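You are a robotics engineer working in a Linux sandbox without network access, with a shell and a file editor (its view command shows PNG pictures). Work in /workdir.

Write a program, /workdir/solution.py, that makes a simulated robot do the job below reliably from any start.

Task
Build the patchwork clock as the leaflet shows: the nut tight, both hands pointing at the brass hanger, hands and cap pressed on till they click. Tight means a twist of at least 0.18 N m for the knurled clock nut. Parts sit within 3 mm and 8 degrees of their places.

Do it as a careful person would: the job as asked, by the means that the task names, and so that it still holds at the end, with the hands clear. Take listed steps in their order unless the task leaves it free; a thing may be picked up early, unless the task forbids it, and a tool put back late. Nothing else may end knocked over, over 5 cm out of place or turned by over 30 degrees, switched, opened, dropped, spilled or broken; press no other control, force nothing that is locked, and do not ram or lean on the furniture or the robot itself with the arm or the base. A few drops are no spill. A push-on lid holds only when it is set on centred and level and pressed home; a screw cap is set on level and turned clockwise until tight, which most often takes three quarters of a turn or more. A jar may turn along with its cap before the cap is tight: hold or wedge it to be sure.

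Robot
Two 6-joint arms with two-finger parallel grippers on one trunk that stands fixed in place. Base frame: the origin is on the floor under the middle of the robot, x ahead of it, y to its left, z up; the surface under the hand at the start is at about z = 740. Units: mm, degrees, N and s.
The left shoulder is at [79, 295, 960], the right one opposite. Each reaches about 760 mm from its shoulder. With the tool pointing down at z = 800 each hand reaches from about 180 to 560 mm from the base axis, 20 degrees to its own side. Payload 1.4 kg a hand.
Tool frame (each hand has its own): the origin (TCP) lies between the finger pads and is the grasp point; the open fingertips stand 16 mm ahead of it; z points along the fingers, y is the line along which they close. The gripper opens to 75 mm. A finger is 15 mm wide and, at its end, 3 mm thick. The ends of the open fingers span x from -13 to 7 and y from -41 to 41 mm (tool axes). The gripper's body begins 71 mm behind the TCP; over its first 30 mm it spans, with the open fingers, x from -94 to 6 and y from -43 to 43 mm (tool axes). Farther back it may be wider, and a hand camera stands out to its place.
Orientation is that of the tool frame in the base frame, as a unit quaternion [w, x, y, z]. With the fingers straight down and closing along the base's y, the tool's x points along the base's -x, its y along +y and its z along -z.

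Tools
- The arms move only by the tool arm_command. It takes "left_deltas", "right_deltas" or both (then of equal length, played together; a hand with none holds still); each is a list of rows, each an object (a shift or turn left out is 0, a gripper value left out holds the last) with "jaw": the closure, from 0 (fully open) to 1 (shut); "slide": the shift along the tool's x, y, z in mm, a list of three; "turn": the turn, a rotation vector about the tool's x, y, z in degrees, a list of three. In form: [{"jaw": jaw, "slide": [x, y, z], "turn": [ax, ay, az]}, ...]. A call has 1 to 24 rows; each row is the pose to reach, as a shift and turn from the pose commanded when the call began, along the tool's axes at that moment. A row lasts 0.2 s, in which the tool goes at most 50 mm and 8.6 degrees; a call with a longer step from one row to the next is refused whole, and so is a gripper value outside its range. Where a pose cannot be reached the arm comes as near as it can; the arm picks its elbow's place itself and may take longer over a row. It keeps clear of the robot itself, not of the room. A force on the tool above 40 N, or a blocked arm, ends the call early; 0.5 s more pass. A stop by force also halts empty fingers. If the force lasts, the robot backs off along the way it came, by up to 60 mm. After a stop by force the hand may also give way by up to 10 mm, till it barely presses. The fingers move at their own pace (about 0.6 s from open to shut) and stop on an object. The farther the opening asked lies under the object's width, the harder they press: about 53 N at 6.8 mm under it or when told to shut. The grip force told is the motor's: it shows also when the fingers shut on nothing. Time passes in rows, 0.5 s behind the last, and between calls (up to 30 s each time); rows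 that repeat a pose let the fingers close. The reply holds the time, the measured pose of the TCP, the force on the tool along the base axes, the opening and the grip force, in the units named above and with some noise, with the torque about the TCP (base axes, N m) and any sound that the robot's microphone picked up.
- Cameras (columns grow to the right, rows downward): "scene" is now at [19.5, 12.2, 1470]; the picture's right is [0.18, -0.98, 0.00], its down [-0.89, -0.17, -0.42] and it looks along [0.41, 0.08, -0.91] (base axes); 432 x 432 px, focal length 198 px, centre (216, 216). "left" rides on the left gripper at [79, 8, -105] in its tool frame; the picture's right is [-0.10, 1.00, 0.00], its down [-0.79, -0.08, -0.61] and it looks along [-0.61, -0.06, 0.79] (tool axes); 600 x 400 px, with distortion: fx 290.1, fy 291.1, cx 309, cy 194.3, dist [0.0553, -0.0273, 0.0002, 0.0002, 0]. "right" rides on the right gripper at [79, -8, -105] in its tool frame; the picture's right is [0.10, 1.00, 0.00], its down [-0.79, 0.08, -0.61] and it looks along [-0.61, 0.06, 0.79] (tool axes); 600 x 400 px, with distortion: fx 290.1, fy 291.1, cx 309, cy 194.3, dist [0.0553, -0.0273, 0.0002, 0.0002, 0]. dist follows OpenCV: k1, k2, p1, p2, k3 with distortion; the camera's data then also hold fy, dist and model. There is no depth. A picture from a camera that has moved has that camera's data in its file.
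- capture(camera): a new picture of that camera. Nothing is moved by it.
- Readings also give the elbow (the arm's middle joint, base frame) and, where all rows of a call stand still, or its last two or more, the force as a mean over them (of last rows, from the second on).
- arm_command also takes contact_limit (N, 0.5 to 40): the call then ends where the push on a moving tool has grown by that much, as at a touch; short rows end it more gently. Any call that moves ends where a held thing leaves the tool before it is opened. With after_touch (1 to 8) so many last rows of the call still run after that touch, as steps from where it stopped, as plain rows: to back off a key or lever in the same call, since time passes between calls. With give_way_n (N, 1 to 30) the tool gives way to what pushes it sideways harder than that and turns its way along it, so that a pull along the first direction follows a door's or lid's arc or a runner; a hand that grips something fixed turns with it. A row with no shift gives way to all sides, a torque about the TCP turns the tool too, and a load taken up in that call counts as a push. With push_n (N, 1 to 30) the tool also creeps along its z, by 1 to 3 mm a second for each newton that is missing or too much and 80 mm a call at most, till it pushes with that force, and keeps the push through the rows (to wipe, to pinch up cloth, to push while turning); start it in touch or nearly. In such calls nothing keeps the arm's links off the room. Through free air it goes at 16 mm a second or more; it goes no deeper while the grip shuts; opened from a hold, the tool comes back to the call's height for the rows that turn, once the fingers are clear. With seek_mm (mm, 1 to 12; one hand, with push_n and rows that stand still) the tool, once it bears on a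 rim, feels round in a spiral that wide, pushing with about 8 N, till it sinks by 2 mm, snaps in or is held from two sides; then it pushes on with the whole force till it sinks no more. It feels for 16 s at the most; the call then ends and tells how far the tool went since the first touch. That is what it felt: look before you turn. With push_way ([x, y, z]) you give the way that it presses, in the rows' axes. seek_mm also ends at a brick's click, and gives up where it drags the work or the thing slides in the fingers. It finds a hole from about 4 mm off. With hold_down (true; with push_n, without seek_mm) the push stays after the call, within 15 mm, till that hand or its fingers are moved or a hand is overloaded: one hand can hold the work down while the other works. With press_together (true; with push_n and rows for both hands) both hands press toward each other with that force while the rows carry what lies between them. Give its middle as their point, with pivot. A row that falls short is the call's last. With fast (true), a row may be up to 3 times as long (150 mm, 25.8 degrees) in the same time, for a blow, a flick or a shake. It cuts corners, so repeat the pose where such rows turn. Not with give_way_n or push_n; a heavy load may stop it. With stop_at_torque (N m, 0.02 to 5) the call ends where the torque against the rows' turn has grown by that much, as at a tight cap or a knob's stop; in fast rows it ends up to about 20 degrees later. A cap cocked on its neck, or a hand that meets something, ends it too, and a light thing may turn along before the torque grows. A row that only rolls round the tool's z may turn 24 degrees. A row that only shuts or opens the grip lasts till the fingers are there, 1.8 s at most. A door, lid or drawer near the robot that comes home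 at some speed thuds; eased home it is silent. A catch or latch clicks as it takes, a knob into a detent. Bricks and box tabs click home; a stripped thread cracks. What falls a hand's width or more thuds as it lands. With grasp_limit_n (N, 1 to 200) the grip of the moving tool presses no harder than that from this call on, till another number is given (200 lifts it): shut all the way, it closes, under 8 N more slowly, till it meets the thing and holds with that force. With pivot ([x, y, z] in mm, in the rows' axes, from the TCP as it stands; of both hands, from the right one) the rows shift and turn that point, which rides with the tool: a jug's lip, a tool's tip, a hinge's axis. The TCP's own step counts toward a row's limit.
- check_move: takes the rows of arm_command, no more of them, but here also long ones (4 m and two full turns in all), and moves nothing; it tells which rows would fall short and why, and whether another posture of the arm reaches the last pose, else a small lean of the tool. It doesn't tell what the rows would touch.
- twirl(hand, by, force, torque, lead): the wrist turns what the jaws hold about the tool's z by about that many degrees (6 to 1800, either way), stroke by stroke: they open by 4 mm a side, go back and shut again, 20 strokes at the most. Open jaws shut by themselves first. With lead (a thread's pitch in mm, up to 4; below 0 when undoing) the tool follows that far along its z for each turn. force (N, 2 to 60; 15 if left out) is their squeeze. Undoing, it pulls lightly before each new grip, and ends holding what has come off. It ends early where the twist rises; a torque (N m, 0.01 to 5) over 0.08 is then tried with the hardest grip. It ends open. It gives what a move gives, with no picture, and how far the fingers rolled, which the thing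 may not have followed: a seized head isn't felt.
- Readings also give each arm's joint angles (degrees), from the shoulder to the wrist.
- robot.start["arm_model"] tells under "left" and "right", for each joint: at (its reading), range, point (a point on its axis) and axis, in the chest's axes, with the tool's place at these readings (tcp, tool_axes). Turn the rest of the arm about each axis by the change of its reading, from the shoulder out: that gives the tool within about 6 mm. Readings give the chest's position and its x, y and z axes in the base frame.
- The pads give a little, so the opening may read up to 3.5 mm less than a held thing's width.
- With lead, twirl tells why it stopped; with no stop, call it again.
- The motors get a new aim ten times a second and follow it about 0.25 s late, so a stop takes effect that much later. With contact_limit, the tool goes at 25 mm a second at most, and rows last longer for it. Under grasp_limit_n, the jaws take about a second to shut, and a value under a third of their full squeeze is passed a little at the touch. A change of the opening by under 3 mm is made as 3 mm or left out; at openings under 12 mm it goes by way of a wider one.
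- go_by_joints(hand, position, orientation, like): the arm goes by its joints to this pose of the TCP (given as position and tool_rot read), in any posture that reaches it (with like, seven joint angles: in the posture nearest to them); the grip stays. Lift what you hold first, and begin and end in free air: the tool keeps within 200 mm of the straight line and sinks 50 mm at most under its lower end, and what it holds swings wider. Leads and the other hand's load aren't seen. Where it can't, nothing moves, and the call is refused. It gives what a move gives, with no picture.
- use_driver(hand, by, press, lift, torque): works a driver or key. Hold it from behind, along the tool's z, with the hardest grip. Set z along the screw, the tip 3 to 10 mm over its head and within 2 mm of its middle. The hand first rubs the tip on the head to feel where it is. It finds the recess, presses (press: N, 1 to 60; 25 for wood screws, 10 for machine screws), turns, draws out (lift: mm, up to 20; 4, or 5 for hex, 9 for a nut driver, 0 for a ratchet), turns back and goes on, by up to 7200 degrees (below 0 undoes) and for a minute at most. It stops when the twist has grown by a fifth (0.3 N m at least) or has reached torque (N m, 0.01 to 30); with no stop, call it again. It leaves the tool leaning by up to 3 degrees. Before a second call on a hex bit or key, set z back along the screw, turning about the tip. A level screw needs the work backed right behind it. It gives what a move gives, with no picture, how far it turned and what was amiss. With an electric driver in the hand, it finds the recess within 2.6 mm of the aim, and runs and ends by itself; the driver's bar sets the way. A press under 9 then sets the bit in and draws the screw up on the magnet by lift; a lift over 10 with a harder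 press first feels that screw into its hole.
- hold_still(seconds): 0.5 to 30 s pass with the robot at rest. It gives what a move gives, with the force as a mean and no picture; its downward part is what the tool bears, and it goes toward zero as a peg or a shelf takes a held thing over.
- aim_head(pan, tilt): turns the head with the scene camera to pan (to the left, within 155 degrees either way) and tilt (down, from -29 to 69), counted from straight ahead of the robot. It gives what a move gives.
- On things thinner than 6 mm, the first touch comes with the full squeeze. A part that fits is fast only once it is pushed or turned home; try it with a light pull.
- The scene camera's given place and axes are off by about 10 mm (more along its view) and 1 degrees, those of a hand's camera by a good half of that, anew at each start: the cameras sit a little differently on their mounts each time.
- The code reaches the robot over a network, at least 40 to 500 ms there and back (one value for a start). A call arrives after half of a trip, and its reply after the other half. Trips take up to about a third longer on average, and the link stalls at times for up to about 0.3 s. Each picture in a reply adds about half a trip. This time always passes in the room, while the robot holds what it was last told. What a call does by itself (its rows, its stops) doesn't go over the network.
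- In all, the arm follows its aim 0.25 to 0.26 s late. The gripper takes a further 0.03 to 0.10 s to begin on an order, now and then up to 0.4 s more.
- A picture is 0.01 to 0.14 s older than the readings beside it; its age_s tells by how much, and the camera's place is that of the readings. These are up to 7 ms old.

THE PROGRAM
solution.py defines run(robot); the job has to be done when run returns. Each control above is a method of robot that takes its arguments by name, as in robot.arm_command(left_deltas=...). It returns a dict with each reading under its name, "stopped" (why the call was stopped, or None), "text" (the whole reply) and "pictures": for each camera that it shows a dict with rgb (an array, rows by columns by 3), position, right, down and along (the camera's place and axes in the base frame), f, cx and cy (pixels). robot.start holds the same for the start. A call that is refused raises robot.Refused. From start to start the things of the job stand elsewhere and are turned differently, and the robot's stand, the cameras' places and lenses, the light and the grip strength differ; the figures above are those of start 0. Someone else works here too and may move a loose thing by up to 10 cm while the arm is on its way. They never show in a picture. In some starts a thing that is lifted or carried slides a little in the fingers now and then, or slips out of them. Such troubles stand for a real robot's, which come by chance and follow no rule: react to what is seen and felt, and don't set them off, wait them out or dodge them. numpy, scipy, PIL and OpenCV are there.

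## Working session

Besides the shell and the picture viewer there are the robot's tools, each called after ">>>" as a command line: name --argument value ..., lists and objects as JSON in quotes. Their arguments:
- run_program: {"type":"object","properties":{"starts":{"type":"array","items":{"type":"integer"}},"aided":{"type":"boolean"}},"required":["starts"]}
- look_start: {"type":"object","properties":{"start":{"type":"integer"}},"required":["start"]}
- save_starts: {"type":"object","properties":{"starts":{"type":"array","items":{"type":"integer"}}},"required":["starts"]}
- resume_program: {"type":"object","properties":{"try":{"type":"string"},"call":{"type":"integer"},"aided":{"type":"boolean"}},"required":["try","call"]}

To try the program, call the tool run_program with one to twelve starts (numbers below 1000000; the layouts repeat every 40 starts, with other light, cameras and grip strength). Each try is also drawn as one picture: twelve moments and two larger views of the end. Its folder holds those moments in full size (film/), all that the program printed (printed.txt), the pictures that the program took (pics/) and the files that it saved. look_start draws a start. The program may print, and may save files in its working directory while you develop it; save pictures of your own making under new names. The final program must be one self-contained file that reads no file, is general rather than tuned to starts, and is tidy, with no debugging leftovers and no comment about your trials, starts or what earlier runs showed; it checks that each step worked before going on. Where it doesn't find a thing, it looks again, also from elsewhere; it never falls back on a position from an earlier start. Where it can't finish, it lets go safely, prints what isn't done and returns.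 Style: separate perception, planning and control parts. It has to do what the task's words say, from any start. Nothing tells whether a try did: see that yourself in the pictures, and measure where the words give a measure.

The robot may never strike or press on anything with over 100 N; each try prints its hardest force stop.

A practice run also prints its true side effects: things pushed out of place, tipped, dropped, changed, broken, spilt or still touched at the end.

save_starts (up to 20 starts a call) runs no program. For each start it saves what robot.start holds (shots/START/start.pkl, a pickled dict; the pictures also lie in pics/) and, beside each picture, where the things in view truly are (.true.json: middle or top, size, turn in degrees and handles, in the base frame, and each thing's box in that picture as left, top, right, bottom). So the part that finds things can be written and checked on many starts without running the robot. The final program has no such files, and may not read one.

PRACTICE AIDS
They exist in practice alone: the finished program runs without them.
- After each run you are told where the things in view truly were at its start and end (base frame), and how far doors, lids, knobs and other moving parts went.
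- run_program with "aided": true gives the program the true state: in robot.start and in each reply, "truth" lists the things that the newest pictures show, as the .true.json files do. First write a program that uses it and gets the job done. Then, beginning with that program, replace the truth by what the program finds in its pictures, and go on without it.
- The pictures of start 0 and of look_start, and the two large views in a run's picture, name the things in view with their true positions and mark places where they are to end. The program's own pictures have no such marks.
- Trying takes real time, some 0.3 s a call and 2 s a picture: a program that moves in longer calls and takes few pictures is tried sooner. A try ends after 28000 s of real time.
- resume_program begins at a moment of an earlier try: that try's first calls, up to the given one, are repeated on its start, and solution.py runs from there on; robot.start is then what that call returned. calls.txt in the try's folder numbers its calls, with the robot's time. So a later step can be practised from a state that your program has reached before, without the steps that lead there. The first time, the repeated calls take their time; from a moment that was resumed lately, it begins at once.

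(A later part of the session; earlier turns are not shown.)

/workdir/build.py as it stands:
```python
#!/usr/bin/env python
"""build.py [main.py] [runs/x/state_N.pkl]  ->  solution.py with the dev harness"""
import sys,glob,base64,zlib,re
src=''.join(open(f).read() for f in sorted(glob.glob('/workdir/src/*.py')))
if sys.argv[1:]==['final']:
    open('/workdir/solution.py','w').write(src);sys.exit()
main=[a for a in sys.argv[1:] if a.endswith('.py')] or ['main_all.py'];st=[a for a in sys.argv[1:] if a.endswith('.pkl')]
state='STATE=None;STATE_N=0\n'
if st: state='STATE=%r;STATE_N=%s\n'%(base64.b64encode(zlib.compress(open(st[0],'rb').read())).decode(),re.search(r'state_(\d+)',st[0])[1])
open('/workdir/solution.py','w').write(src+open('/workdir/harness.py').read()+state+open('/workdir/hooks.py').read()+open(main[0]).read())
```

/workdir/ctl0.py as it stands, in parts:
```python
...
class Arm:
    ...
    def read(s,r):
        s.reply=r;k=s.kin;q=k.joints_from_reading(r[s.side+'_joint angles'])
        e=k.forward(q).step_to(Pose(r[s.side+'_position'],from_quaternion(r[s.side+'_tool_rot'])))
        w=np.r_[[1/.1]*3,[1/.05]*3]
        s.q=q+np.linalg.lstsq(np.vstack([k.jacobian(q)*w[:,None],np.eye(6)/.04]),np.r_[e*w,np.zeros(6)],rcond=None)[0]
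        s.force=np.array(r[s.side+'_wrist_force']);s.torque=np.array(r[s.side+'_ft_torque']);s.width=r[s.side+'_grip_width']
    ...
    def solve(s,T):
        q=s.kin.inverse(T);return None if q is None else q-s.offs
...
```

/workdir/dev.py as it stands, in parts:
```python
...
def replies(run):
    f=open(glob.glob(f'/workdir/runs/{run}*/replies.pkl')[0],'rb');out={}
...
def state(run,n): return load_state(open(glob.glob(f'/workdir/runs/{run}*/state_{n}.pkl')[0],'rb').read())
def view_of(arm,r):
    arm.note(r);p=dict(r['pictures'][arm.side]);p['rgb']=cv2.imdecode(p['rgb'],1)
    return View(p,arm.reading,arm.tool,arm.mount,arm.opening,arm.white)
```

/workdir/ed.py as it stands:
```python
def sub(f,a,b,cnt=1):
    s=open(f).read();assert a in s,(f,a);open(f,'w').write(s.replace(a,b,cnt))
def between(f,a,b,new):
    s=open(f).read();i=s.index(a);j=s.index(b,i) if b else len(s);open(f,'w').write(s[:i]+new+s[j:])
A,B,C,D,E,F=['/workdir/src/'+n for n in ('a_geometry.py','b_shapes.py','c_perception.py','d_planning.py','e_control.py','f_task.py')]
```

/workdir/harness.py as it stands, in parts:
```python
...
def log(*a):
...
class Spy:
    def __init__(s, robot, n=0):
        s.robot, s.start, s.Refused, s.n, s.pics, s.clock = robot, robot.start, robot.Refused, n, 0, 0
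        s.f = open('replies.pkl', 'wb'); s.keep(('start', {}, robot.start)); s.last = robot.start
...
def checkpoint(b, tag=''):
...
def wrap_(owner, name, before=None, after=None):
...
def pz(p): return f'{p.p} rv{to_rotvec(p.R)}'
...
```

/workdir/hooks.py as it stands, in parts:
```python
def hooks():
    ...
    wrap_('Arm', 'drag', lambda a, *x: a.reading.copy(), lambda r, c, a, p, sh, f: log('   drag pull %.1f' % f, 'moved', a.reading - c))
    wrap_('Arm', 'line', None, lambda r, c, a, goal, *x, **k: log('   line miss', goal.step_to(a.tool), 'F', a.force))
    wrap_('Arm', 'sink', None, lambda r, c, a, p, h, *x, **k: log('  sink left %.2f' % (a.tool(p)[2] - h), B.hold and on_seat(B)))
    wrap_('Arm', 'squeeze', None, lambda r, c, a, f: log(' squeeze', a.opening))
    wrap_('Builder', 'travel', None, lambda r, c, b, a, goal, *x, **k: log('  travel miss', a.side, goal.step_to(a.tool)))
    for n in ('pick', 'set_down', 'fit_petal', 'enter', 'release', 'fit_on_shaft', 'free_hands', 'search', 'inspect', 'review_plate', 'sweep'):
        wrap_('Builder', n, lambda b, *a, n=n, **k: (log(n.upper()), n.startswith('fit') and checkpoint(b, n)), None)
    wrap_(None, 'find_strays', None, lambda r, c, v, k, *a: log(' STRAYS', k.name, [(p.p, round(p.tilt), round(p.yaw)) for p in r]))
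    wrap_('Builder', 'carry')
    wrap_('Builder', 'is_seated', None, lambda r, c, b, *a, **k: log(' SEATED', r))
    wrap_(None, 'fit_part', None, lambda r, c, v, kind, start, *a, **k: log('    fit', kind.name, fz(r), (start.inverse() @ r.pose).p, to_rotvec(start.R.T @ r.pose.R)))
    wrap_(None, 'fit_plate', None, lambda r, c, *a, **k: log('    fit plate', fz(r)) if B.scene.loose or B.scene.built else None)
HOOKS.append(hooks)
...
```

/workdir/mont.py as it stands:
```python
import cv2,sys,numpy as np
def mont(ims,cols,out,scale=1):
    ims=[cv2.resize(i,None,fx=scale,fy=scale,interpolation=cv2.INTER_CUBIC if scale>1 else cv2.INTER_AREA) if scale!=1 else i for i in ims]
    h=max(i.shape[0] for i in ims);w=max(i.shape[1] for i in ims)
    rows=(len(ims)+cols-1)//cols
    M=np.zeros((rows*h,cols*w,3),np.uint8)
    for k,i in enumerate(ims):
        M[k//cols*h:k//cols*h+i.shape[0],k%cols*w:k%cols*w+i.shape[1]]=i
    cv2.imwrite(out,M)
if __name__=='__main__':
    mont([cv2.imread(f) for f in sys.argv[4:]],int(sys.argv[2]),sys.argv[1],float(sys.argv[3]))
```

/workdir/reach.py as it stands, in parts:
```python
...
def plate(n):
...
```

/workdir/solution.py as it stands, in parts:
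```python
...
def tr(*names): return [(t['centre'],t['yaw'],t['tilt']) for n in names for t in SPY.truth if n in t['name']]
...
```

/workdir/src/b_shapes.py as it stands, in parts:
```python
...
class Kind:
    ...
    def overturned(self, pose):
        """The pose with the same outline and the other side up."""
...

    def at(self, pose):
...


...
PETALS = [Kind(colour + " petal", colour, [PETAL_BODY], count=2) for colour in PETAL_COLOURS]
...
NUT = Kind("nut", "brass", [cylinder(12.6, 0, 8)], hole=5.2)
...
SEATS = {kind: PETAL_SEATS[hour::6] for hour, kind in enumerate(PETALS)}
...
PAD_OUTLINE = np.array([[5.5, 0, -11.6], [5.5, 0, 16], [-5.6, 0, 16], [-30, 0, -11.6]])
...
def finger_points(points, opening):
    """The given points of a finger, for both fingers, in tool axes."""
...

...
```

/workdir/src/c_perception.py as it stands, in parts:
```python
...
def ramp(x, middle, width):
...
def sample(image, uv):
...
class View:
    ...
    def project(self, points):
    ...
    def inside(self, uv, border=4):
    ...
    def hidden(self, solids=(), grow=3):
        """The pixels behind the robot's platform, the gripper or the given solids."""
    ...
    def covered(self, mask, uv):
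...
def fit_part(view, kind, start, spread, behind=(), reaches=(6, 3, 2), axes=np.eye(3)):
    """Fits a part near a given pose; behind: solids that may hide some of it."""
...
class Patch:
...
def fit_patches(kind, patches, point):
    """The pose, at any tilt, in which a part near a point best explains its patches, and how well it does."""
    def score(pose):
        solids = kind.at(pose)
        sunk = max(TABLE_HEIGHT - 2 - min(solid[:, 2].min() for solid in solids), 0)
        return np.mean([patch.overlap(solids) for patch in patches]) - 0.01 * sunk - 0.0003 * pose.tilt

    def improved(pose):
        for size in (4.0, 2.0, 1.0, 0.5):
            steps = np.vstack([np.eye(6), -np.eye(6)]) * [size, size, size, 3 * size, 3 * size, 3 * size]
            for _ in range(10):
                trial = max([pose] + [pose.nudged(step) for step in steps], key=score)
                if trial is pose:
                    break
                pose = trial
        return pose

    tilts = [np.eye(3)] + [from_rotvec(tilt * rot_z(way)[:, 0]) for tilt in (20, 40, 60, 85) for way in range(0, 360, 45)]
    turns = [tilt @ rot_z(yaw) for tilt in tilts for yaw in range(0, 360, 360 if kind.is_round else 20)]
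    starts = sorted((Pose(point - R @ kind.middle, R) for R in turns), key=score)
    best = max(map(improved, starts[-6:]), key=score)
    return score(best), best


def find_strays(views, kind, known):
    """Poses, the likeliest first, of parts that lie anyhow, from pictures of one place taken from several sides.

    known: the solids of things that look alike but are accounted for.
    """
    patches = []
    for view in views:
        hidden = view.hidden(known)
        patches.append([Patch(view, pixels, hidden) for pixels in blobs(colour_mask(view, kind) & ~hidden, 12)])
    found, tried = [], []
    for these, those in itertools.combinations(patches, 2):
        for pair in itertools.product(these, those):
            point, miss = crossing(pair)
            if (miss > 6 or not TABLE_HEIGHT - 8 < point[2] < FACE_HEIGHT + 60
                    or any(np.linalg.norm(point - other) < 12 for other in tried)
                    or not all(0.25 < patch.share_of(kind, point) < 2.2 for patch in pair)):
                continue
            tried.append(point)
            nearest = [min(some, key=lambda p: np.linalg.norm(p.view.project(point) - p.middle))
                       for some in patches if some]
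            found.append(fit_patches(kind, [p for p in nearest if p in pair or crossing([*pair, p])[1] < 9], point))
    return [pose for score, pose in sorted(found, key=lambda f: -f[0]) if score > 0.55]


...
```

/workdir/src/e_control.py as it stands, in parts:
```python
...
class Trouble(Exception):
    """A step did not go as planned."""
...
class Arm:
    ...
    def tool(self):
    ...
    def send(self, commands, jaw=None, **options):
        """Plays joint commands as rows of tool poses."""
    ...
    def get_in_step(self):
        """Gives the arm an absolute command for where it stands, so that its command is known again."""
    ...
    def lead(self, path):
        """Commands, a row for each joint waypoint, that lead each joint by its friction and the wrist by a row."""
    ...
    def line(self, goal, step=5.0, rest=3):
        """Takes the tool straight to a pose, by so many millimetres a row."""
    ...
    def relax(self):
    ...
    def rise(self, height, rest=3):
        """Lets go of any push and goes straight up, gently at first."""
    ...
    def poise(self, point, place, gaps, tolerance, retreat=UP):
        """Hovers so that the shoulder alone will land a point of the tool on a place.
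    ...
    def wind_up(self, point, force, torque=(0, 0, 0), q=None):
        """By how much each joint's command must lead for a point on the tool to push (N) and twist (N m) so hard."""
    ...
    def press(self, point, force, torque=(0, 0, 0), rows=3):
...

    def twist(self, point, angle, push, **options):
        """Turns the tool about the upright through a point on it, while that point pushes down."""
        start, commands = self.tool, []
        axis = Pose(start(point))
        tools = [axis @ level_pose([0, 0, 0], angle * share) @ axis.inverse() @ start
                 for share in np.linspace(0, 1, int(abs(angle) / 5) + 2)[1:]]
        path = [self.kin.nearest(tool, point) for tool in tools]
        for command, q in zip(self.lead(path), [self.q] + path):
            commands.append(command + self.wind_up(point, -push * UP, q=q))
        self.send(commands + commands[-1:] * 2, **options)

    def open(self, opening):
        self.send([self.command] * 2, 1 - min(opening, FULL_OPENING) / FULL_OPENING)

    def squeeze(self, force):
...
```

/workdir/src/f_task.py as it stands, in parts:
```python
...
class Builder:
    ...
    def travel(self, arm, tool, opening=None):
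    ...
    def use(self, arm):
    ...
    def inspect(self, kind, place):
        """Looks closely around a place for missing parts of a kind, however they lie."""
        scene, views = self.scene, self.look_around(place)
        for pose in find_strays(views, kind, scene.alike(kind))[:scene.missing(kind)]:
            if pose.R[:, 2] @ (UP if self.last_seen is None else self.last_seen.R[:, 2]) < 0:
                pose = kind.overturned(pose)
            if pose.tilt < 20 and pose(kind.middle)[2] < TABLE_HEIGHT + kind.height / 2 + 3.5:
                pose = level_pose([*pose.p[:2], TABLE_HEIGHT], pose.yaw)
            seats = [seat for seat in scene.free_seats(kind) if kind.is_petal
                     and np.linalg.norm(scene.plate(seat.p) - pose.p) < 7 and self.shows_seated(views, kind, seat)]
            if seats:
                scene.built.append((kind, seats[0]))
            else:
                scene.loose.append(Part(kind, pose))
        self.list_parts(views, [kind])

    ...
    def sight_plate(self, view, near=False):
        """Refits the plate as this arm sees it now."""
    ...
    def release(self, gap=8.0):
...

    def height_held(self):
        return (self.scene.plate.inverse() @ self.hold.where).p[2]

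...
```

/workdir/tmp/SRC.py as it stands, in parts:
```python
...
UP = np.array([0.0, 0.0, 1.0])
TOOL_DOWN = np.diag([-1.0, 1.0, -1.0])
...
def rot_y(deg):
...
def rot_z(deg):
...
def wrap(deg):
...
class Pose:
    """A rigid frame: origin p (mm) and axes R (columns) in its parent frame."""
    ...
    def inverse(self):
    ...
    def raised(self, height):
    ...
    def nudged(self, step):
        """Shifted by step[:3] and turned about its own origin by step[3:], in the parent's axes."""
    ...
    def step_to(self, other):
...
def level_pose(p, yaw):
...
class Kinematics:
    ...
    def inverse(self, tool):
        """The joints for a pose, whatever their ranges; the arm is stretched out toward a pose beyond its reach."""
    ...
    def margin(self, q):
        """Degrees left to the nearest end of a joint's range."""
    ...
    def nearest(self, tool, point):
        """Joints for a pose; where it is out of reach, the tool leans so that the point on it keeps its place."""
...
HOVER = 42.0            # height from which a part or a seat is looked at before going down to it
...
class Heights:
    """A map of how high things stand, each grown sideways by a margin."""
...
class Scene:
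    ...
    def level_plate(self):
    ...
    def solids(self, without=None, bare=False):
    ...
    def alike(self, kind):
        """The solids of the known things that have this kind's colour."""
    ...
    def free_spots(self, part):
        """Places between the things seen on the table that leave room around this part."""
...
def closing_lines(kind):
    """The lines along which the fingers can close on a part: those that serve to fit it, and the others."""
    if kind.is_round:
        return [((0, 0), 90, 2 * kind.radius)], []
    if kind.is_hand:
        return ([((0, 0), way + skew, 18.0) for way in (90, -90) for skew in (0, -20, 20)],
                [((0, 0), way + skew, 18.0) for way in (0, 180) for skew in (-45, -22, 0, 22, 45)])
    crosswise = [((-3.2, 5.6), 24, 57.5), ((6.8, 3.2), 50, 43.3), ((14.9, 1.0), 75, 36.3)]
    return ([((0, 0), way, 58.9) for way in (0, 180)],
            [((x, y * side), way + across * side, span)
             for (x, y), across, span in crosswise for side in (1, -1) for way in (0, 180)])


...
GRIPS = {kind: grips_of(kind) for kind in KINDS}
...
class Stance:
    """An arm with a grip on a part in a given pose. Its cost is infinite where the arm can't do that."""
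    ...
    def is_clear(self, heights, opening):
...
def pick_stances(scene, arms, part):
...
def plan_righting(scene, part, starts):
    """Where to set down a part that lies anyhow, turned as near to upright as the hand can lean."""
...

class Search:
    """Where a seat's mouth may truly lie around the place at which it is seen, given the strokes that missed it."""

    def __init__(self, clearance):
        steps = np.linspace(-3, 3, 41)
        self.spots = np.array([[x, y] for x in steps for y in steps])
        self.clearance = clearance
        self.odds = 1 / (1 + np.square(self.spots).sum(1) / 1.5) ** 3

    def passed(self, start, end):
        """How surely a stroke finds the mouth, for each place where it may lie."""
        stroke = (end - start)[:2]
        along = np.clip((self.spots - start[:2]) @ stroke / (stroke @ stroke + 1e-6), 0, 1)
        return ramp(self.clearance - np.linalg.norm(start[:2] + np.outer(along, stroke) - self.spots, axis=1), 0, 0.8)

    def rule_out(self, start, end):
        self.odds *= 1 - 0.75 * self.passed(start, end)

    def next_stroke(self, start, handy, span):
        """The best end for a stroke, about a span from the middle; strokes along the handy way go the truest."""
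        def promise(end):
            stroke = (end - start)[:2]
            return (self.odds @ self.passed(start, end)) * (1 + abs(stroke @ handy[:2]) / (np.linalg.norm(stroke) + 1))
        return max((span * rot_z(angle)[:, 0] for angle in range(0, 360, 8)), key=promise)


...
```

```bash
cd /workdir; W=150 ./lg 030 "TROUBLE|on seat|STROKE|hold |TRUTH|TEXT|ENTER|Trace|Error|TWIST|REGRIP|line miss" 210| head -120
```

```text
[213 452s] line miss [ 1.76 0.7 1.28 0.13 -0.1 -0.14] F [ 0.69 -0.45 2.75]
[215 455s] line miss [ 0.6 -0.07 0.54 0.03 -0.01 -0.12] F [ 0.61 -0.48 2.79]
[221 464s] hold [-1.2 -0.28 -0.2 ] rv[-0.17 2.22 14.95] ag 0.70 w 55.1
[225 474s] hold [ 0.47 -0.06 -0.08] rv[-0.78 -0.21 14.94] ag 0.63 w 54.7
[225 474s] on seat [-0.39 3.58 67.66] rv[ 1.47 2.85 -29.78] TRUE [ 1. 2.2 66. ] -68 tilt 2
[226 478s] line miss [-1.35 0.48 -3.76 0.18 0.59 0.05] F [ 5.89 -2.8 -0.71]
[227 478s] hold [ 0.47 -0.06 -0.1 ] rv[-0.7 0.35 14.94] ag 0.74 w 54.7
[227 478s] on seat [-1.29 1.71 48.72] rv[ 0.18 0.14 -29.92] TRUE [ 0. 1.3 47. ] -68 tilt 1
[228 482s] line miss [ 0.25 0.15 1.34 0.01 0.16 -0.04] F [-0.54 1.49 5.88]
[228 482s] ENTER
[230 484s] hold [ 0.56 -0.05 -0.02] rv[-0.38 -0.65 14.94] ag 0.67 w 54.7
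[230 484s] on seat [ 0.55 -0.25 30.28] rv[ -0.08 1.16 -29.95] TRUE [ 2. -0.8 29. ] -68 tilt 1
[230 484s] STROKE from [ 0.55 -0.25 3.78] to [-1.76 -0.37] handy [0.58 0.81]
[232 486s] hold [ 0.52 -0.08 -0.03] rv[-0.41 -0.6 14.94] ag 0.65 w 54.7
[232 486s] on seat [ 0.49 -0.27 30.31] rv[ -0.04 1.17 -29.97] TRUE [ 2. -0.8 29. ] -68 tilt 1
[232 486s] STROKE from [ 0.49 -0.27 3.81] to [-1.76 -0.37] handy [0.58 0.81]
[234 489s] hold [ 0.46 -0.08 -0.13] rv[-0.63 0.23 14.94] ag 0.69 w 54.7
[234 489s] on seat [-2.14 0.42 29.8 ] rv[ 0.37 0.85 -30.14] TRUE [-1. -0.7 29. ] -68 tilt 0
[234 489s] STROKE from [-2.14 0.42 3.3 ] to [ 1.78 -0.25] handy [0.58 0.81]
[236 491s] hold [ 0.44 -0.14 -0.07] rv[-0.7 0.23 14.94] ag 0.71 w 54.7
[236 491s] on seat [-0.79 0.03 27.93] rv[ 0.44 0.56 -30.11] TRUE [ 1. -0.8 27. ] -68 tilt 0
[236 491s] STROKE from [-0.79 0.03 1.43] to [1.73 0.5 ] handy [0.58 0.81]
[238 493s] hold [ 0.53 -0.02 -0.08] rv[-0.52 0.03 14.94] ag 0.66 w 54.7
[238 493s] on seat [-0.61 0.47 26.42] rv[ 0.17 0.9 -29.95] TRUE [-0. -0.7 25. ] -68 tilt 0
[238 493s] STROKE from [-0.61 0.47 -0.08] to [ 0.79 -1.62] handy [0.58 0.81]
[240 499s] line miss [-1.33 -0.22 3.81 0.02 0.15 -0.05] F [ 0.73 -1.67 5.43]
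[245 506s] TRUTH [([381.0, 77.0, 780.0], -157.0, 0]
[248 514s] line miss [ 0.05 -0.8 -2.17 -0.28 0.01 -0.05] F [ 1.15 -0.98 2.71]
[250 516s] line miss [-0.49 1.1 -0.96 0.19 0.06 0.09] F [ 0.16 -0.68 2.67]
[261 533s] hold [-0.91 -0.12 0.07] rv[ 0.35 -2.03 14.79] ag 1.00 w 22.8
[265 542s] hold [-0.81 -0.12 0.13] rv[ 0.41 -2.96 14.79] ag 0.93 w 22.8
[265 542s] on seat [-0.71 1.95 63.89] rv[ 0.14 0.96 -29.94] TRUE [-1. 1.3 64. ] 55 tilt 3
[266 545s] line miss [ 2.04 0.02 1. -0.19 -0.32 0.12] F [0.95 0.1 2.73]
[267 545s] hold [-0.8 -0.13 0.13] rv[ 0.44 -2.99 14.79] ag 0.96 w 22.8
[267 545s] on seat [ 2.16 -0.13 54.45] rv[ -0.22 -0.32 -29.92] TRUE [ 2. -0.8 55. ] 55 tilt 4
[268 551s] line miss [ 0.73 0.22 0.67 -0.19 -0.44 0.18] F [0.9 0.21 2.49]
[268 551s] ENTER
[270 553s] hold [-0.62 -0.08 0.17] rv[ 0.72 -5.03 14.79] ag 0.89 w 22.8
[270 553s] on seat [-0.22 -0.12 24.31] rv[ -0.12 2. -29.62] TRUE [-1. 0.3 25. ] 55 tilt 0
[271 556s] TWIST 0 J6 defl 0.72 T [ 0.03 -0.34 0.12] F [-5.83 2.88 7.52] w 22.4 z 23.1
[272 558s] TWIST 0 J6 defl 0.98 T [-0.14 -0.36 0.05] F [-4.23 2.56 16.18] w 22.4 z 22.0
[273 561s] TWIST 0 J6 defl 0.85 T [ 0. -0.27 0.09] F [ 3.34 -2.35 6.62] w 22.4 z 23.2
[274 561s] TRUTH [([395.0, 78.0, 777.0], -89.0, 0, ([380.0, 78.0, 793.0], -124.0, 0, ([311.0, -327.0, 743.0], 115.0, 0] plate yaw 1.4 nut [-0.03 0.22 
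[279 577s] line miss [ 0.44 0.58 0.13 -0.08 0.01 0.16] F [-5.62 4.41 0.42]
[281 579s] REGRIP [-1.55 0.28 16.89]
[282 582s] TWIST 1 J6 defl 0.97 T [ 0.18 -0.06 0.07] F [ 5.93 -3.46 6.84] w 24.1 z 23.4
[283 584s] TWIST 1 J6 defl 0.96 T [ 0.09 -0.02 0.09] F [ 5.11 -3.77 6.42] w 24.1 z 23.1
[284 587s] TWIST 1 J6 defl 1.17 T [-0.1 -0.18 0.08] F [ 3.89 -2.74 6.86] w 24.1 z 22.7
[285 587s] TRUTH [([395.0, 78.0, 777.0], -89.0, 0, ([380.0, 78.0, 792.0], 147.0, 0, ([311.0, -327.0, 743.0], 115.0, 0] plate yaw 1.5 nut [ 0.32 -0.19 
[289 597s] line miss [ 0.73 0.03 -1.28 -0.22 0.04 0.13] F [ 7.09 -3.4 -1.27]
[291 599s] REGRIP [-2.06 0.89 14.83]
[292 602s] TWIST 2 J6 defl 0.89 T [-0.03 -0.32 0.05] F [ 4.05 -2.36 5.68] w 24.1 z 22.3
[293 604s] TWIST 2 J6 defl 0.66 T [ 0.21 -0.13 0.1 ] F [ 5.12 -3.98 6.83] w 24.1 z 22.1
[294 607s] TWIST 2 J6 defl 0.88 T [-0.07 -0.14 0.1 ] F [ 4.01 -3.43 6.61] w 24.1 z 21.8
[295 607s] TRUTH [([395.0, 77.0, 777.0], -89.0, 0, ([380.0, 77.0, 792.0], 57.0, 0, ([311.0, -327.0, 743.0], 115.0, 0] plate yaw 1.4 nut [ 0.79 -0.52 2
[299 617s] line miss [-0.39 0.09 0.31 -0.05 0.2 0.09] F [-1.15 0.99 -2.88]
[301 619s] REGRIP [-1.8 1.19 16.34]
[302 622s] TWIST 3 J6 defl 0.77 T [ 0. -0.07 0.08] F [ 5.79 -2.74 6.03] w 24.1 z 22.0
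[303 624s] TWIST 3 J6 defl 0.56 T [ 0.17 -0.12 0.07] F [ 4.66 -3.03 6.23] w 24.1 z 21.3
[304 627s] TWIST 3 J6 defl 0.48 T [0.04 0.06 0.1 ] F [ 4.63 -3.55 6.15] w 24.1 z 21.2
[305 627s] TRUTH [([396.0, 78.0, 777.0], -88.0, 0, ([381.0, 77.0, 792.0], -32.0, 0, ([311.0, -327.0, 743.0], 115.0, 0] plate yaw 2.2 nut [ 1.42 -0.05 
[309 637s] line miss [ 0.67 -1.88 0.72 -0.16 0.02 -0.17] F [-1.91 1.78 -2.54]
[311 639s] REGRIP [ 0.09 1.92 17.27]
[312 642s] TWIST 4 J6 defl 0.76 T [ 0.02 -0.07 0.06] F [ 5.78 -2.81 6.22] w 24.1 z 21.4
[313 645s] TWIST 4 J6 defl 0.66 T [ 0.1 -0.11 0.09] F [ 4.92 -3.49 6.2 ] w 24.1 z 21.0
[314 648s] TWIST 4 J6 defl 0.67 T [0.17 0.03 0.02] F [ 5.37 -3.18 6.69] w 24.1 z 20.7
[315 648s] TRUTH [([396.0, 78.0, 777.0], -87.0, 0, ([381.0, 77.0, 792.0], -122.0, 0, ([311.0, -327.0, 743.0], 115.0, 0] plate yaw 3.4 nut [ 2. -0.5 21
[319 658s] line miss [-0.61 -0.37 0.09 -0.08 0.13 0.03] F [-7.66 4.09 0.44]
[321 660s] REGRIP [-2.59 3.18 17.38]
[322 662s] TWIST 5 J6 defl 1.08 T [ 0.25 -0.06 0.06] F [ 5.35 -4.39 6.51] w 24.1 z 21.2
[323 665s] TWIST 5 J6 defl 0.77 T [ 0.19 -0.01 0.07] F [ 5.18 -3.86 6.82] w 24.1 z 21.2
[324 668s] TWIST 5 J6 defl 0.60 T [0.03 0.1 0.05] F [ 4.89 -3.48 6.24] w 24.1 z 21.0
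[325 668s] TRUTH [([395.0, 75.0, 777.0], -87.0, 0, ([380.0, 74.0, 792.0], 149.0, 0, ([311.0, -327.0, 743.0], 115.0, 0] plate yaw 3.4 nut [ 2.9 -1.45 2
[329 678s] line miss [ 1.84 -1.69 -0.01 -0.31 -0.5 -0.08] F [ 0.09 -0.92 1.63]
[331 680s] REGRIP [-1.33 2.53 16.01]
[332 683s] TWIST 6 J6 defl 1.01 T [ 0.24 -0.14 0.11] F [ 4.89 -4.11 6.57] w 24.1 z 21.1
[333 685s] TWIST 6 J6 defl 0.79 T [ 0.13 -0.03 0.09] F [ 4.88 -3.83 6.05] w 24.1 z 20.8
[334 688s] TWIST 6 J6 defl 0.53 T [0.16 0.03 0.08] F [ 5.18 -3.51 6.72] w 24.1 z 20.4
[335 688s] TRUTH [([394.0, 73.0, 777.0], -87.0, 0, ([379.0, 72.0, 791.0], 60.0, 0, ([311.0, -327.0, 743.0], 115.0, 0] plate yaw 3.2 nut [ 1.92 -1.83 2
[339 698s] line miss [ 0.02 0.48 -0.6 0.19 -0.19 0.1 ] F [-7.29 3.96 0.81]
[341 700s] REGRIP [-2.24 2.77 16.18]
[342 703s] TWIST 7 J6 defl 0.67 T [ 0.25 -0.1 0.1 ] F [ 5.45 -4.27 6.76] w 24.1 z 20.9
[343 706s] TWIST 7 J6 defl 0.94 T [ 0.22 -0.07 0.05] F [ 5.08 -4.23 5.99] w 24.1 z 20.5
[344 708s] TWIST 7 J6 defl 0.71 T [0.12 0.19 0.11] F [ 5.14 -3.96 6.57] w 24.1 z 20.2
[345 708s] TRUTH [([393.0, 71.0, 777.0], -87.0, 0, ([378.0, 70.0, 791.0], -29.0, 0, ([311.0, -327.0, 743.0], 115.0, 0] plate yaw 3.2 nut [ 2.48 -1.24 
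[349 719s] line miss [-0.42 0.16 -0.25 0.09 -0.02 -0.12] F [-7.69 3.79 0.29]
[351 721s] REGRIP [-2.38 2.65 16.62]
[352 724s] TWIST 8 J6 defl 1.15 T [ 0.11 -0.17 0.1 ] F [ 4.93 -3.4 6.3 ] w 24.1 z 20.3
[353 726s] TWIST 8 J6 defl 0.81 T [ 0.18 -0.07 0.1 ] F [ 5.18 -3.8 6.58] w 24.1 z 20.1
[354 729s] TWIST 8 J6 defl 0.40 T [0.1 0.17 0.1 ] F [ 5.07 -3.91 6.68] w 24.1 z 19.9
[355 729s] TRUTH [([391.0, 69.0, 777.0], -87.0, 0, ([376.0, 68.0, 791.0], -118.0, 0, ([311.0, -327.0, 743.0], 115.0, 0] plate yaw 3.3 nut [ 2.37 -1.18
[359 739s] line miss [-0.07 0.43 -0.58 -0.25 -0.06 0.12] F [-7.18 3.6 1.04]
[361 741s] REGRIP [-2.61 2.1 16.69]
[362 744s] TWIST 9 J6 defl 1.15 T [ 0.16 -0.2 0.08] F [ 4.58 -3.54 6.34] w 24.1 z 19.7
[363 747s] TWIST 9 J6 defl 0.89 T [ 0.12 -0.11 0.07] F [ 4.85 -3.72 6.43] w 24.1 z 19.2
[364 749s] TWIST 9 J6 defl 0.82 T [ 0. -0.04 0.07] F [ 3.92 -3.35 6.42] w 24.1 z 19.0
[365 749s] TRUTH [([390.0, 67.0, 777.0], -87.0, 0, ([375.0, 66.0, 791.0], 153.0, 0, ([311.0, -327.0, 743.0], 115.0, 0] plate yaw 3.6 nut [ 1.76 -1.12 
[369 759s] line miss [-0.18 -0.07 0.83 0.13 -0.01 0.09] F [-6.81 3.47 0.49]
[371 761s] REGRIP [-2.62 2.37 17.98]
[372 764s] TWIST 10 J6 defl 0.94 T [0.24 0. 0.08] F [ 5.54 -4.74 6.35] w 24.1 z 18.8
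[373 767s] TWIST 10 J6 defl 0.81 T [0.18 0.05 0.07] F [ 4.96 -4.51 6.6 ] w 24.1 z 18.6
[374 770s] TWIST 10 J6 defl 0.43 T [ 0.19 -0.01 0.06] F [ 5.2 -3.47 6.37] w 24.1 z 18.1
[375 770s] TRUTH [([389.0, 65.0, 777.0], -87.0, 0, ([374.0, 64.0, 791.0], 64.0, 0, ([311.0, -327.0, 743.0], 115.0, 0] plate yaw 3.4 nut [ 1.79 -1.4 18
[379 780s] line miss [-1.38 0.94 0.37 0.19 0.11 -0.08] F [-7.64 3.96 1.19]
[381 782s] REGRIP [-3.78 2.68 17.1 ]
[382 785s] TWIST 11 J6 defl 1.13 T [ 0.17 -0.03 0.1 ] F [ 5.11 -4.94 6.93] w 24.1 z 18.3
[383 787s] TWIST 11 J6 defl 1.30 T [ 0.06 -0.39 0.15] F [ 3.76 -3.95 6.66] w 24.1 z 18.1
[384 790s] TWIST 11 J6 defl 1.59 T [-0.15 -0.48 0.18] F [ 3.24 -3.7 5.73] w 24.1 z 18.1
[385 790s] TRUTH [([387.0, 62.0, 777.0], -87.0, 0, ([372.0, 62.0, 790.0], -23.0, 0, ([311.0, -327.0, 743.0], 115.0, 0] plate yaw 3.5 nut [ 2.33 -1.31 
[389 800s] line miss [ 1.04 -2.05 1.12 -0.11 -0.13 0.08] F [ 5.19 -3.32 -0.97]
[391 802s] REGRIP [-1.21 1.7 17.31]
[391 802s] Traceback (most recent call last:
```

```bash
cd /workdir && cat > tmp/e6.py <<'E'
import sys; sys.path.insert(0,'/workdir')
from ed import *
sub(D,'''class Search:''','''def plan_strokes(scene, arms):
    """The stance from which the nut can be turned clockwise the farthest, and by how many degrees."""
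    heights, best = Heights(scene.solids(bare=True), 1), (-np.inf, None, 0)
    seat = scene.level_plate @ SEATS[NUT][0]
    for arm, grip in itertools.product(arms, GRIPS[NUT]):
        ring = [Stance(scene, arm, NUT, seat @ level_pose([0, 0, 3], -yaw), grip) for yaw in range(0, 360, 10)]
        good = [s.cost < 25 and s.cramp < 8 and arm.kin.margin(s.q) > 9 and s.is_clear(heights, 40) for s in ring]
        for first in np.flatnonzero(good):
            run = [ring[first]]
            while len(run) < 19 and good[(first + len(run)) % 36]:
                if abs(ring[(first + len(run)) % 36].q - run[-1].q).max() > 25:
                    break
                run.append(ring[(first + len(run)) % 36])
            worth = 10 * len(run) - 2 * abs(grip.lean) - 2 * np.mean([stance.cost for stance in run])
            if worth > best[0] and len(run) > 3:
                best = (worth, run[0], 10 * (len(run) - 1))
    return best[1:]


class Search:''')
between(E,'    def twist(','    def open(','''    def twist(self, point, angle, push=0.0, shift=np.zeros(3), **options):
        """Turns the tool about the upright through a point on it, while that point pushes down or shifts."""
        start, axis = self.tool, Pose(self.tool(point))
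        path = [self.kin.nearest(axis @ level_pose(shift * min(4 * share, 1), angle * share) @ axis.inverse() @ start, point)
                for share in np.linspace(0, 1, int(abs(angle) / 7) + 2)[1:]]
        commands = [command + self.wind_up(point, -push * UP, q=q) for command, q in zip(self.lead(path), [self.q] + path)]
        self.send(commands + commands[-1:] * 2, **options)

''')
sub(F,'''    def height_held(''','''    def grip_nut(self, stance):
        """Centres the open fingers on the nut on the shaft and shuts them; gives the nut's middle on the tool."""
        arm, scene = stance.arm, self.scene
        self.sight_plate(arm.look(), near=True)
        middle = stance.grip.tool.inverse().p
        arm.poise(middle, scene.plate(UP * (SEATS[NUT][0].p[2] + 2.5)), (-1.2, 1.2), 1.0)
        arm.squeeze(200)
        if abs(arm.opening - 2 * NUT.radius + 1.5) > 3:
            raise Trouble("the fingers missed the nut")
        return middle

    def screw_down(self):
        """Turns the nut stroke by stroke until it bears on the medallion."""
        scene = self.scene
        stance, stroke = plan_strokes(scene, self.arms)
        arm = stance.arm
        self.use(arm)
        start = scene.level_plate.inverse() @ stance.tool
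        self.travel(arm, (scene.plate @ start).raised(HOVER), 40)
        self.sight_plate(arm.look())
        arm.line((scene.plate @ start).raised(2), 4)
        for _ in range(3000 // stroke):
            middle = self.grip_nut(stance)
            try:
                arm.twist(middle, -stroke, 14, stop_at_torque=0.12)
            except Trouble:
                arm.get_in_step()
                return arm, middle
            arm.relax()
            arm.open(40)
            arm.twist(middle, stroke, shift=scene.plate(start(middle)) + UP - arm.tool(middle))
        raise Trouble("the nut does not go tight")

    def height_held(''')
E
python tmp/e6.py && python - <<'E'
s=open('/workdir/hooks.py').read()
s=s.replace("    wrap_('Builder', 'carry')\n","    wrap_('Builder', 'carry')\n    wrap_('Arm', 'twist', None, lambda r, c, a, p, ang, push=0, **k: push and log('TWIST', ang, push, 'J6 defl %.2f' % (a.command - a.slack)[5], 'T', a.torque, 'F', a.force, 'w', a.opening, 'at', B.scene.plate.inverse()(a.tool(p))))\n    wrap_('Builder', 'grip_nut', None, lambda r, c, b, st: log('GRIP', b.scene.plate.inverse()(st.arm.tool(r)), 'yaw %.1f' % b.scene.plate.yaw, tr('plate', 'd clock nut')))\n")
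s+="def tr(*names): return [(t['centre'], t['yaw'], t['tilt']) for n in names for t in getattr(SPY, 'truth', []) if n in t['name']]\n"
open('/workdir/hooks.py','w').write(s)
E
sed -i "s/^        s.robot, s.start, s.Refused, s.n, s.pics, s.clock = /        s.truth = []\n&/" harness.py
cat > main2.py <<'E'
def main(b):
    scene=b.scene; arm=b.hold.arm; middle=b.hold.pose.p
    arm.twist(middle,-60,8)
    b.release(12); scene.built.append((NUT,SEATS[NUT][0]))
    st,stroke=plan_strokes(scene,b.arms); log('PLAN',st.arm.side,st.grip.lean,stroke,st.q)
    arm,middle=b.screw_down()
    checkpoint(b,'seated')
    def look():
        b.sight_plate(arm.look(),True); log('TRUTH yaw %.1f'%scene.plate.yaw,tr('plate','d clock nut','medal'))
    look()
    for push in (10,20,30):
        arm.press(middle,-push*UP); log('PRESS',arm.force,arm.torque)
        for j in range(4):
            arm.twist(middle,-5,push); look()
    arm.relax(); arm.open(40); arm.rise(50); look(); checkpoint(b,'tight')
E
./build.py main2.py runs/030_start7/state_270.pkl
```

```text
(no output)
```

>>> resume_program --try "030_start7" --call 270 --aided true

```text
start 7: the program ran to its end; ended at 569 s after 8 calls; force stops 0; side effects: none; picture: runs/031_start7/film.png
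truly, at the start (base frame, mm): clock back plate middle [395.0, 75.0, 777.0], turned -90.0 degrees; red fabric petal middle [364.0, 242.0, 746.0], turned 121.0 degrees; yellow fabric petal middle [265.0, 241.0, 746.0], turned 11.0 degrees; green fabric petal middle [308.0, -185.0, 746.0], turned -2.0 degrees; blue fabric petal middle [214.0, 539.0, 746.0], turned -158.0 degrees; purple fabric petal middle [196.0, 109.0, 746.0], turned 51.0 degrees; pink fabric petal middle [557.0, -175.0, 746.0], turned 39.0 degrees; red fabric petal middle [211.0, 321.0, 746.0], turned -95.0 degrees; yellow fabric petal middle [456.0, -434.0, 746.0], turned -57.0 degrees; green fabric petal middle [435.0, 480.0, 746.0], turned 29.0 degrees; blue fabric petal middle [291.0, -73.0, 746.0], turned -45.0 degrees; purple fabric petal middle [575.0, -289.0, 746.0], turned 53.0 degrees; pink fabric petal middle [255.0, 430.0, 746.0], turned -141.0 degrees; centre medallion middle [413.0, 385.0, 744.0], turned -135.0 degrees; knurled clock nut middle [319.0, 345.0, 744.0], turned -4.0 degrees; short hour hand middle [230.0, -236.0, 743.0], turned -57.0 degrees
truly, at the end (base frame, mm): clock back plate middle [325.0, 44.0, 785.0], turned -121.0 degrees; red fabric petal middle [267.0, 79.0, 784.0], turned 58.0 degrees; green fabric petal middle [308.0, -185.0, 746.0], turned -2.0 degrees; blue fabric petal middle [214.0, 539.0, 746.0], turned -158.0 degrees; purple fabric petal middle [196.0, 109.0, 746.0], turned 51.0 degrees; pink fabric petal middle [557.0, -175.0, 746.0], turned 39.0 degrees; red fabric petal middle [357.0, 24.0, 775.0], turned -121.0 degrees; yellow fabric petal middle [287.0, 98.0, 781.0], turned 29.0 degrees; green fabric petal middle [435.0, 480.0, 746.0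], turned 29.0 degrees; blue fabric petal middle [291.0, -73.0, 746.0], turned -45.0 degrees; purple fabric petal middle [575.0, -289.0, 746.0], turned 53.0 degrees; pink fabric petal middle [255.0, 430.0, 746.0], turned -141.0 degrees; centre medallion middle [413.0, 385.0, 744.0], turned -135.0 degrees; knurled clock nut middle [319.0, 345.0, 744.0], turned -4.0 degrees; short hour hand middle [230.0, -236.0, 743.0], turned -57.0 degrees; long minute hand middle [311.0, -327.0, 743.0], turned 115.0 degrees
Traceback (most recent call last):
  File "solution.py", line 2149, in run
    main(B)
    ~~~~^^^
  File "solution.py", line 2161, in main
    arm,middle=b.screw_down()
               ~~~~~~~~~~~~^^
  File "solution.py", line 1923, in screw_down
    self.sight_plate(arm.look())
    ~~~~~~~~~~~~~~~~^^^^^^^^^^^^
  File "solution.py", line 2082, in w
    try: r = f(*a, **k)
             ~^^^^^^^^^
  File "solution.py", line 1752, in sight_plate
    raise Trouble("the plate is not where it was")
<run_path>.Trouble: the plate is not where it was

calls 278 clock 568.6 cpu 1
```

```bash
cd /workdir; W=190 ./lg 031 "TROUBLE|PLAN|TRUTH|TEXT|Trace|Error|TWIST|GRIP|PRESS|poised|CHECK" 210| head -120
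```

```text
[271 551s] TWIST -60 8 J6 defl -27.69 T [ 0.04 -0.07 0.05] F [ 4.67 -5.8 -1.59] w 0.0 at [-107.67 -95.51 12.23]
[272 553s] TEXT arm_command None left hand out of reach, approached as far as the arm can: row 4 (row 4: the arm would meet the robots body; short by 6.0 mm and 2.0 degrees
[274 555s] TEXT arm_command None left hand out of reach, approached as far as the arm can: row 1 (row 1: the arm would meet the robots body; short by 16.0 mm and 6.0 degrees
[275 558s] PLAN left 0 180 [-27.66 37.32 6.72 45.97 0. -79.3 ]
[278 569s] TROUBLE in sight_plate the plate is not where it was
[278 569s] Traceback (most recent call last:
[278 569s] CHECKPOINT 278 end
```

```bash
cd /workdir && paste <(sed -n '194,216p' runs/030_start7/calls.txt) <(sed -n '194,216p' runs/031_start7/calls.txt) <(sed -n '194,201p' runs/024_start7/calls.txt); head -3 runs/031_start7/calls.txt; wc -l runs/03[01]*/calls.txt; python - <<'E'
from dev import *
R=replies('031');print(R[270]['text'][:700])
R=replies('030');print(R[200]['text'][:300]);print(R[200]['stopped'],R[201]['kw'])
E
```

```text
194 409.4 s arm_command	194 409.4 s arm_command	194 409.4 s arm_command
195 411.5 s arm_command	195 411.5 s arm_command	195 411.5 s arm_command
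196 414.0 s arm_command	196 414.0 s arm_command	196 414.0 s arm_command
197 414.1 s capture	197 414.1 s capture	197 414.1 s capture
198 415.4 s arm_command	198 415.4 s arm_command	198 415.4 s arm_command
199 417.9 s arm_command	199 417.9 s arm_command	199 417.9 s arm_command
200 423.4 s arm_command	200 423.4 s arm_command	200 423.9 s arm_command
201 424.4 s go_by_joints	201 424.4 s go_by_joints	
202 430.0 s arm_command	202 427.2 s arm_command	
203 431.7 s arm_command	203 428.9 s arm_command	
204 431.9 s capture	204 429.1 s capture	
205 434.7 s arm_command	205 432.0 s arm_command	
206 436.6 s arm_command	206 433.9 s arm_command	
207 437.8 s arm_command	207 435.0 s arm_command	
208 439.1 s arm_command	208 436.5 s arm_command	
209 440.1 s arm_command	209 437.6 s arm_command	
210 443.7 s arm_command	210 441.1 s arm_command	
211 449.3 s arm_command	211 444.8 s arm_command	
212 449.5 s capture	212 445.0 s capture	
213 452.2 s arm_command	213 447.7 s arm_command	
214 452.4 s capture	214 447.9 s capture	
215 454.9 s arm_command	215 450.3 s arm_command	
216 457.0 s arm_command	216 452.4 s arm_command	
1 0.9 s go_by_joints
2 6.4 s arm_command
3 7.3 s go_by_joints
  391 runs/030_start7/calls.txt
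  278 runs/031_start7/calls.txt
  669 total
taken
clock: 423.4
left_position: [331.6, 36.9, 823.9]
left_tool_rot: [0.073, 0.266, 0.959, -0.064]
left_wrist_force: [-5.2, 5.3, -0.5]
left_ft_torque: [0.07, 0.0, 0.02]
left_grip_width: 43.5
left_gripper_force: 16.8
left_joint angles: [41.5, 30.3, 0.0, 101.9, 36.9, 87.1, 10.8]
left_elbow: [174.9, 197.9, 
None {'hand': 'left', 'position': [324.3708482933584, 66.80596890287029, 828.5855948870362], 'orientation': [0.07137466720185366, 0.15850008826125148, 0.9840140750942339, -0.03872568810802062], 'like': [38.9928846574384, 25.81603849034593, 0.0, 107.70746082385284, 37.16357536701526, 90.22007105743589, 20.674312709672662]}
```

```bash
cd /workdir && cat > tmp/e7.py <<'E'
import sys; sys.path.insert(0,'/workdir')
from ed import *
sub(D,"((6.8, 3.2), 50, 43.3), ","")
sub(C,'''def find_strays(''','''def fit_in_views(views, kind, pose):
    """Refines a pose by the part's outlines in several pictures; also gives how well they agree with it."""
    camera_noise = np.diag(np.square([1.5, 1.5, 1.5, 1, 1, 1]))
    for spread in ([5, 5, 5, 12, 12, 12], [3, 3, 3, 6, 6, 6]):
        fits = [fit_part(view, kind, pose, spread, (), (6, 4, 2)) for view in views]
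        fits = [fit for fit in fits if fit.visible > 0.5]
        weights = [fit.agreement ** 4 * np.linalg.inv(np.linalg.inv(fit.information + 1e-4 * np.eye(6)) + camera_noise)
                   for fit in fits]
        pull = sum((weight @ pose.step_to(fit.pose) for weight, fit in zip(weights, fits)), np.zeros(6))
        pose = pose.nudged(np.linalg.solve(sum(weights) + 0.002 * np.eye(6), pull))
    return sum(fit.agreement for fit in fits) / (len(fits) + 0.3), pose


def shows_slot(view, kind, pose):
    """From 1 to -1: whether the picture shows the dark slot in the underside of a petal, where it should."""
    facing = pose.R[:, 2] @ (pose.p - view.camera.p) / np.linalg.norm(pose.p - view.camera.p)
    uv = view.project(pose([[[x, y, 0] for x in range(-3, 12, 2)] for y in np.arange(-8, 8.1, 1)]))
    if not kind.is_petal or facing < 0.3 or not view.inside(uv).all() or view.covered(view.hidden(), uv).any():
        return 0.0
    across = np.percentile(sample(view.hsv[..., 2], uv), 70, axis=1)
    return float(2 * ramp(1 - across[4:-4].min() / min(across[:4].max(), across[-4:].max()), 0.33, 0.2) - 1)


def right_side_up(views, kind, pose, likely_up):
    """A pose or its overturned twin: as a petal's slot tells, or else the one that is nearer to what is likely."""
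    twin = kind.overturned(pose)
    votes = sum(shows_slot(view, kind, pose) - shows_slot(view, kind, twin) for view in views)
    return pose if votes + 0.5 * pose.R[:, 2] @ likely_up > 0 else twin


def find_strays(''')
sub(C,'''    """The pose, at any tilt, in which a part near a point best explains its patches, and how well it does."""''','''    """The pose, at any tilt, in which a part near a point best explains its patches, and how well it does."""''')
sub(C,'''    best = max(map(improved, starts[-6:]), key=score)
    return score(best), best
''','''    views = [patch.view for patch in patches]
    fits = [fit_in_views(views, kind, improved(start)) for start in starts[-8:]]
    return max((((agreement + score(pose)) / 2, pose) for agreement, pose in fits), key=lambda fit: fit[0])
''')
sub(F,'''            if pose.R[:, 2] @ (UP if self.last_seen is None else self.last_seen.R[:, 2]) < 0:
                pose = kind.overturned(pose)
''','''            pose = right_side_up(views, kind, pose, UP if self.last_seen is None else self.last_seen.R[:, 2])
''')
E
python tmp/e7.py; cat > tmp/t.py <<'E'
import sys; sys.path.insert(0,'/workdir')
from dev import *
for run,st,ns,kind in (('025',210,(206,208,210),1),('027',217,(213,215,217),1),('028',217,(213,215,217),1),('028',242,(238,240,242),1),('028',291,(285,288,291),1),('028',334,(329,332,334),1),('028',371,(366,368,371),1),('028',385,None,0),('028',411,None,0)):
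    R=replies(run); b=state(run,st); k=PETALS[kind]
    if run=='025' or st==385: pass
    caps=[n for n in R if R[n]['name']=='capture' and n<=st][-3:]
    side=list(R[caps[0]]['pictures'])[0]; arm=[a for a in b.arms if a.side==side][0]
    views=[view_of(arm,R[n]) for n in caps]
    b.scene.loose=[p for p in b.scene.loose if p.kind is not k]
    t=time.time(); ps=find_strays(views,k,b.scene.alike(k)); t=time.time()-t
    T=[x for n in caps for x in R[n]['truth']]
    P=[x for x in T if 'plate' in x['name']][0]; off=b.scene.plate.p[:2]-(np.array(P['centre'][:2])-15*rot_z(P['yaw']+90)[:2,0])
    for p in ps[:2]:
        p=right_side_up(views,k,p,UP); c=p([0,0,6])-[*off,0]
        x=min([x for x in T if k.colour in x['name']],key=lambda x:np.linalg.norm(c-x['centre']))
        print(run,st,'%.1fs'%t,'err',c-x['centre'],'tilt %.0f'%p.tilt,x['tilt'],'yaw %.0f'%p.yaw,wrap(x['yaw']+90),[round(shows_slot(v,k,p)-shows_slot(v,k,k.overturned(p)),1) for v in views])
    if not ps: print(run,st,'none')
E
python tmp/t.py
```

```text
025 210 1.6s err [ 0.09 -5.1  -0.67] tilt 15 17 yaw 14 14.0 [1.0, 0.0, 1.0]
027 217 1.4s err [-0.29 -2.02 -1.38] tilt 96 90 yaw -63 28.0 [0.0, 0.0, 1.0]
028 217 1.9s err [-2.23 -2.48 -3.76] tilt 165 161 yaw 166 -13.0 [0.0, 1.0, 1.0]
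028 242 1.3s err [-0.24  2.62 -3.55] tilt 178 180 yaw 147 -33.0 [1.0, 1.0, 1.0]
028 291 1.3s err [-0.21  0.53 -0.33] tilt 171 180 yaw -27 153.0 [1.0, 1.0, 1.0]
028 334 1.4s err [-0.74 -0.86 -0.69] tilt 161 161 yaw -28 151.0 [1.0, 1.0, 1.0]
028 371 2.8s err [ 1.21 11.59 -0.86] tilt 88 90 yaw 1 -89.0 [0.0, 0.0, 1.0]
028 385 2.9s err [ 0.15 -0.14 -0.1 ] tilt 17 17 yaw -3 -4.0 [1.0, 1.0, 1.0]
028 385 2.9s err [-0.03  0.1   0.3 ] tilt 16 17 yaw -3 -4.0 [1.0, 1.0, 1.0]
028 411 1.4s err [-2.94 -2.37  0.68] tilt 1 0 yaw 9 9.0 [1.0, 1.0, 1.0]
```

```bash
cd /workdir && cat > tmp/t.py <<'E'
import sys; sys.path.insert(0,'/workdir')
from dev import *
b=state('028',371); k=PETALS[1]; b.scene.blocked=[]
part=[p for p in b.scene.loose if p.kind is k][0]
print(pz(part.pose))
st=pick_stances(b.scene,b.arms,part); print(len(st),[(s.arm.side,s.grip.lean,s.grip.span,round(s.cost,1)) for s in st[:8]])
p=plan_righting(b.scene,part,st); print(p)
s=st[0]; heights=Heights(b.scene.solids(without=part),8); spots=b.scene.free_spots(part); print(len(spots))
for lean in (-35,-25,0,25,35,40):
    turned=Pose(R=rot_y(-lean)@TOOL_DOWN@s.grip.tool.R.T)
    pads=(turned@s.grip.tool)(np.vstack(finger_points(PAD_OUTLINE,s.grip.span)))
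    turned=turned.raised(-np.vstack([pads,*k.at(turned)])[:,2].min())
    S=[Stance(b.scene,s.arm,k,level_pose([380,300,740],y)@turned,s.grip) for y in range(0,360,30)]
    print(lean,round(turned.tilt),[(round(x.cost),x.is_clear(heights,x.grip.opening)) for x in S if x.cost<99])
E
python tmp/t.py
```

```text
[384.2  291.77 751.63] rv[-88.28 -12.99 -11.37]
0 []
NoneTraceback (most recent call last):
  File "/workdir/tmp/t.py", line 8, in <module>
    s=st[0]; heights=Heights(b.scene.solids(without=part),8); spots=b.scene.free_spots(part); print(len(spots))
      ~~^^^
IndexError: list index out of range
```

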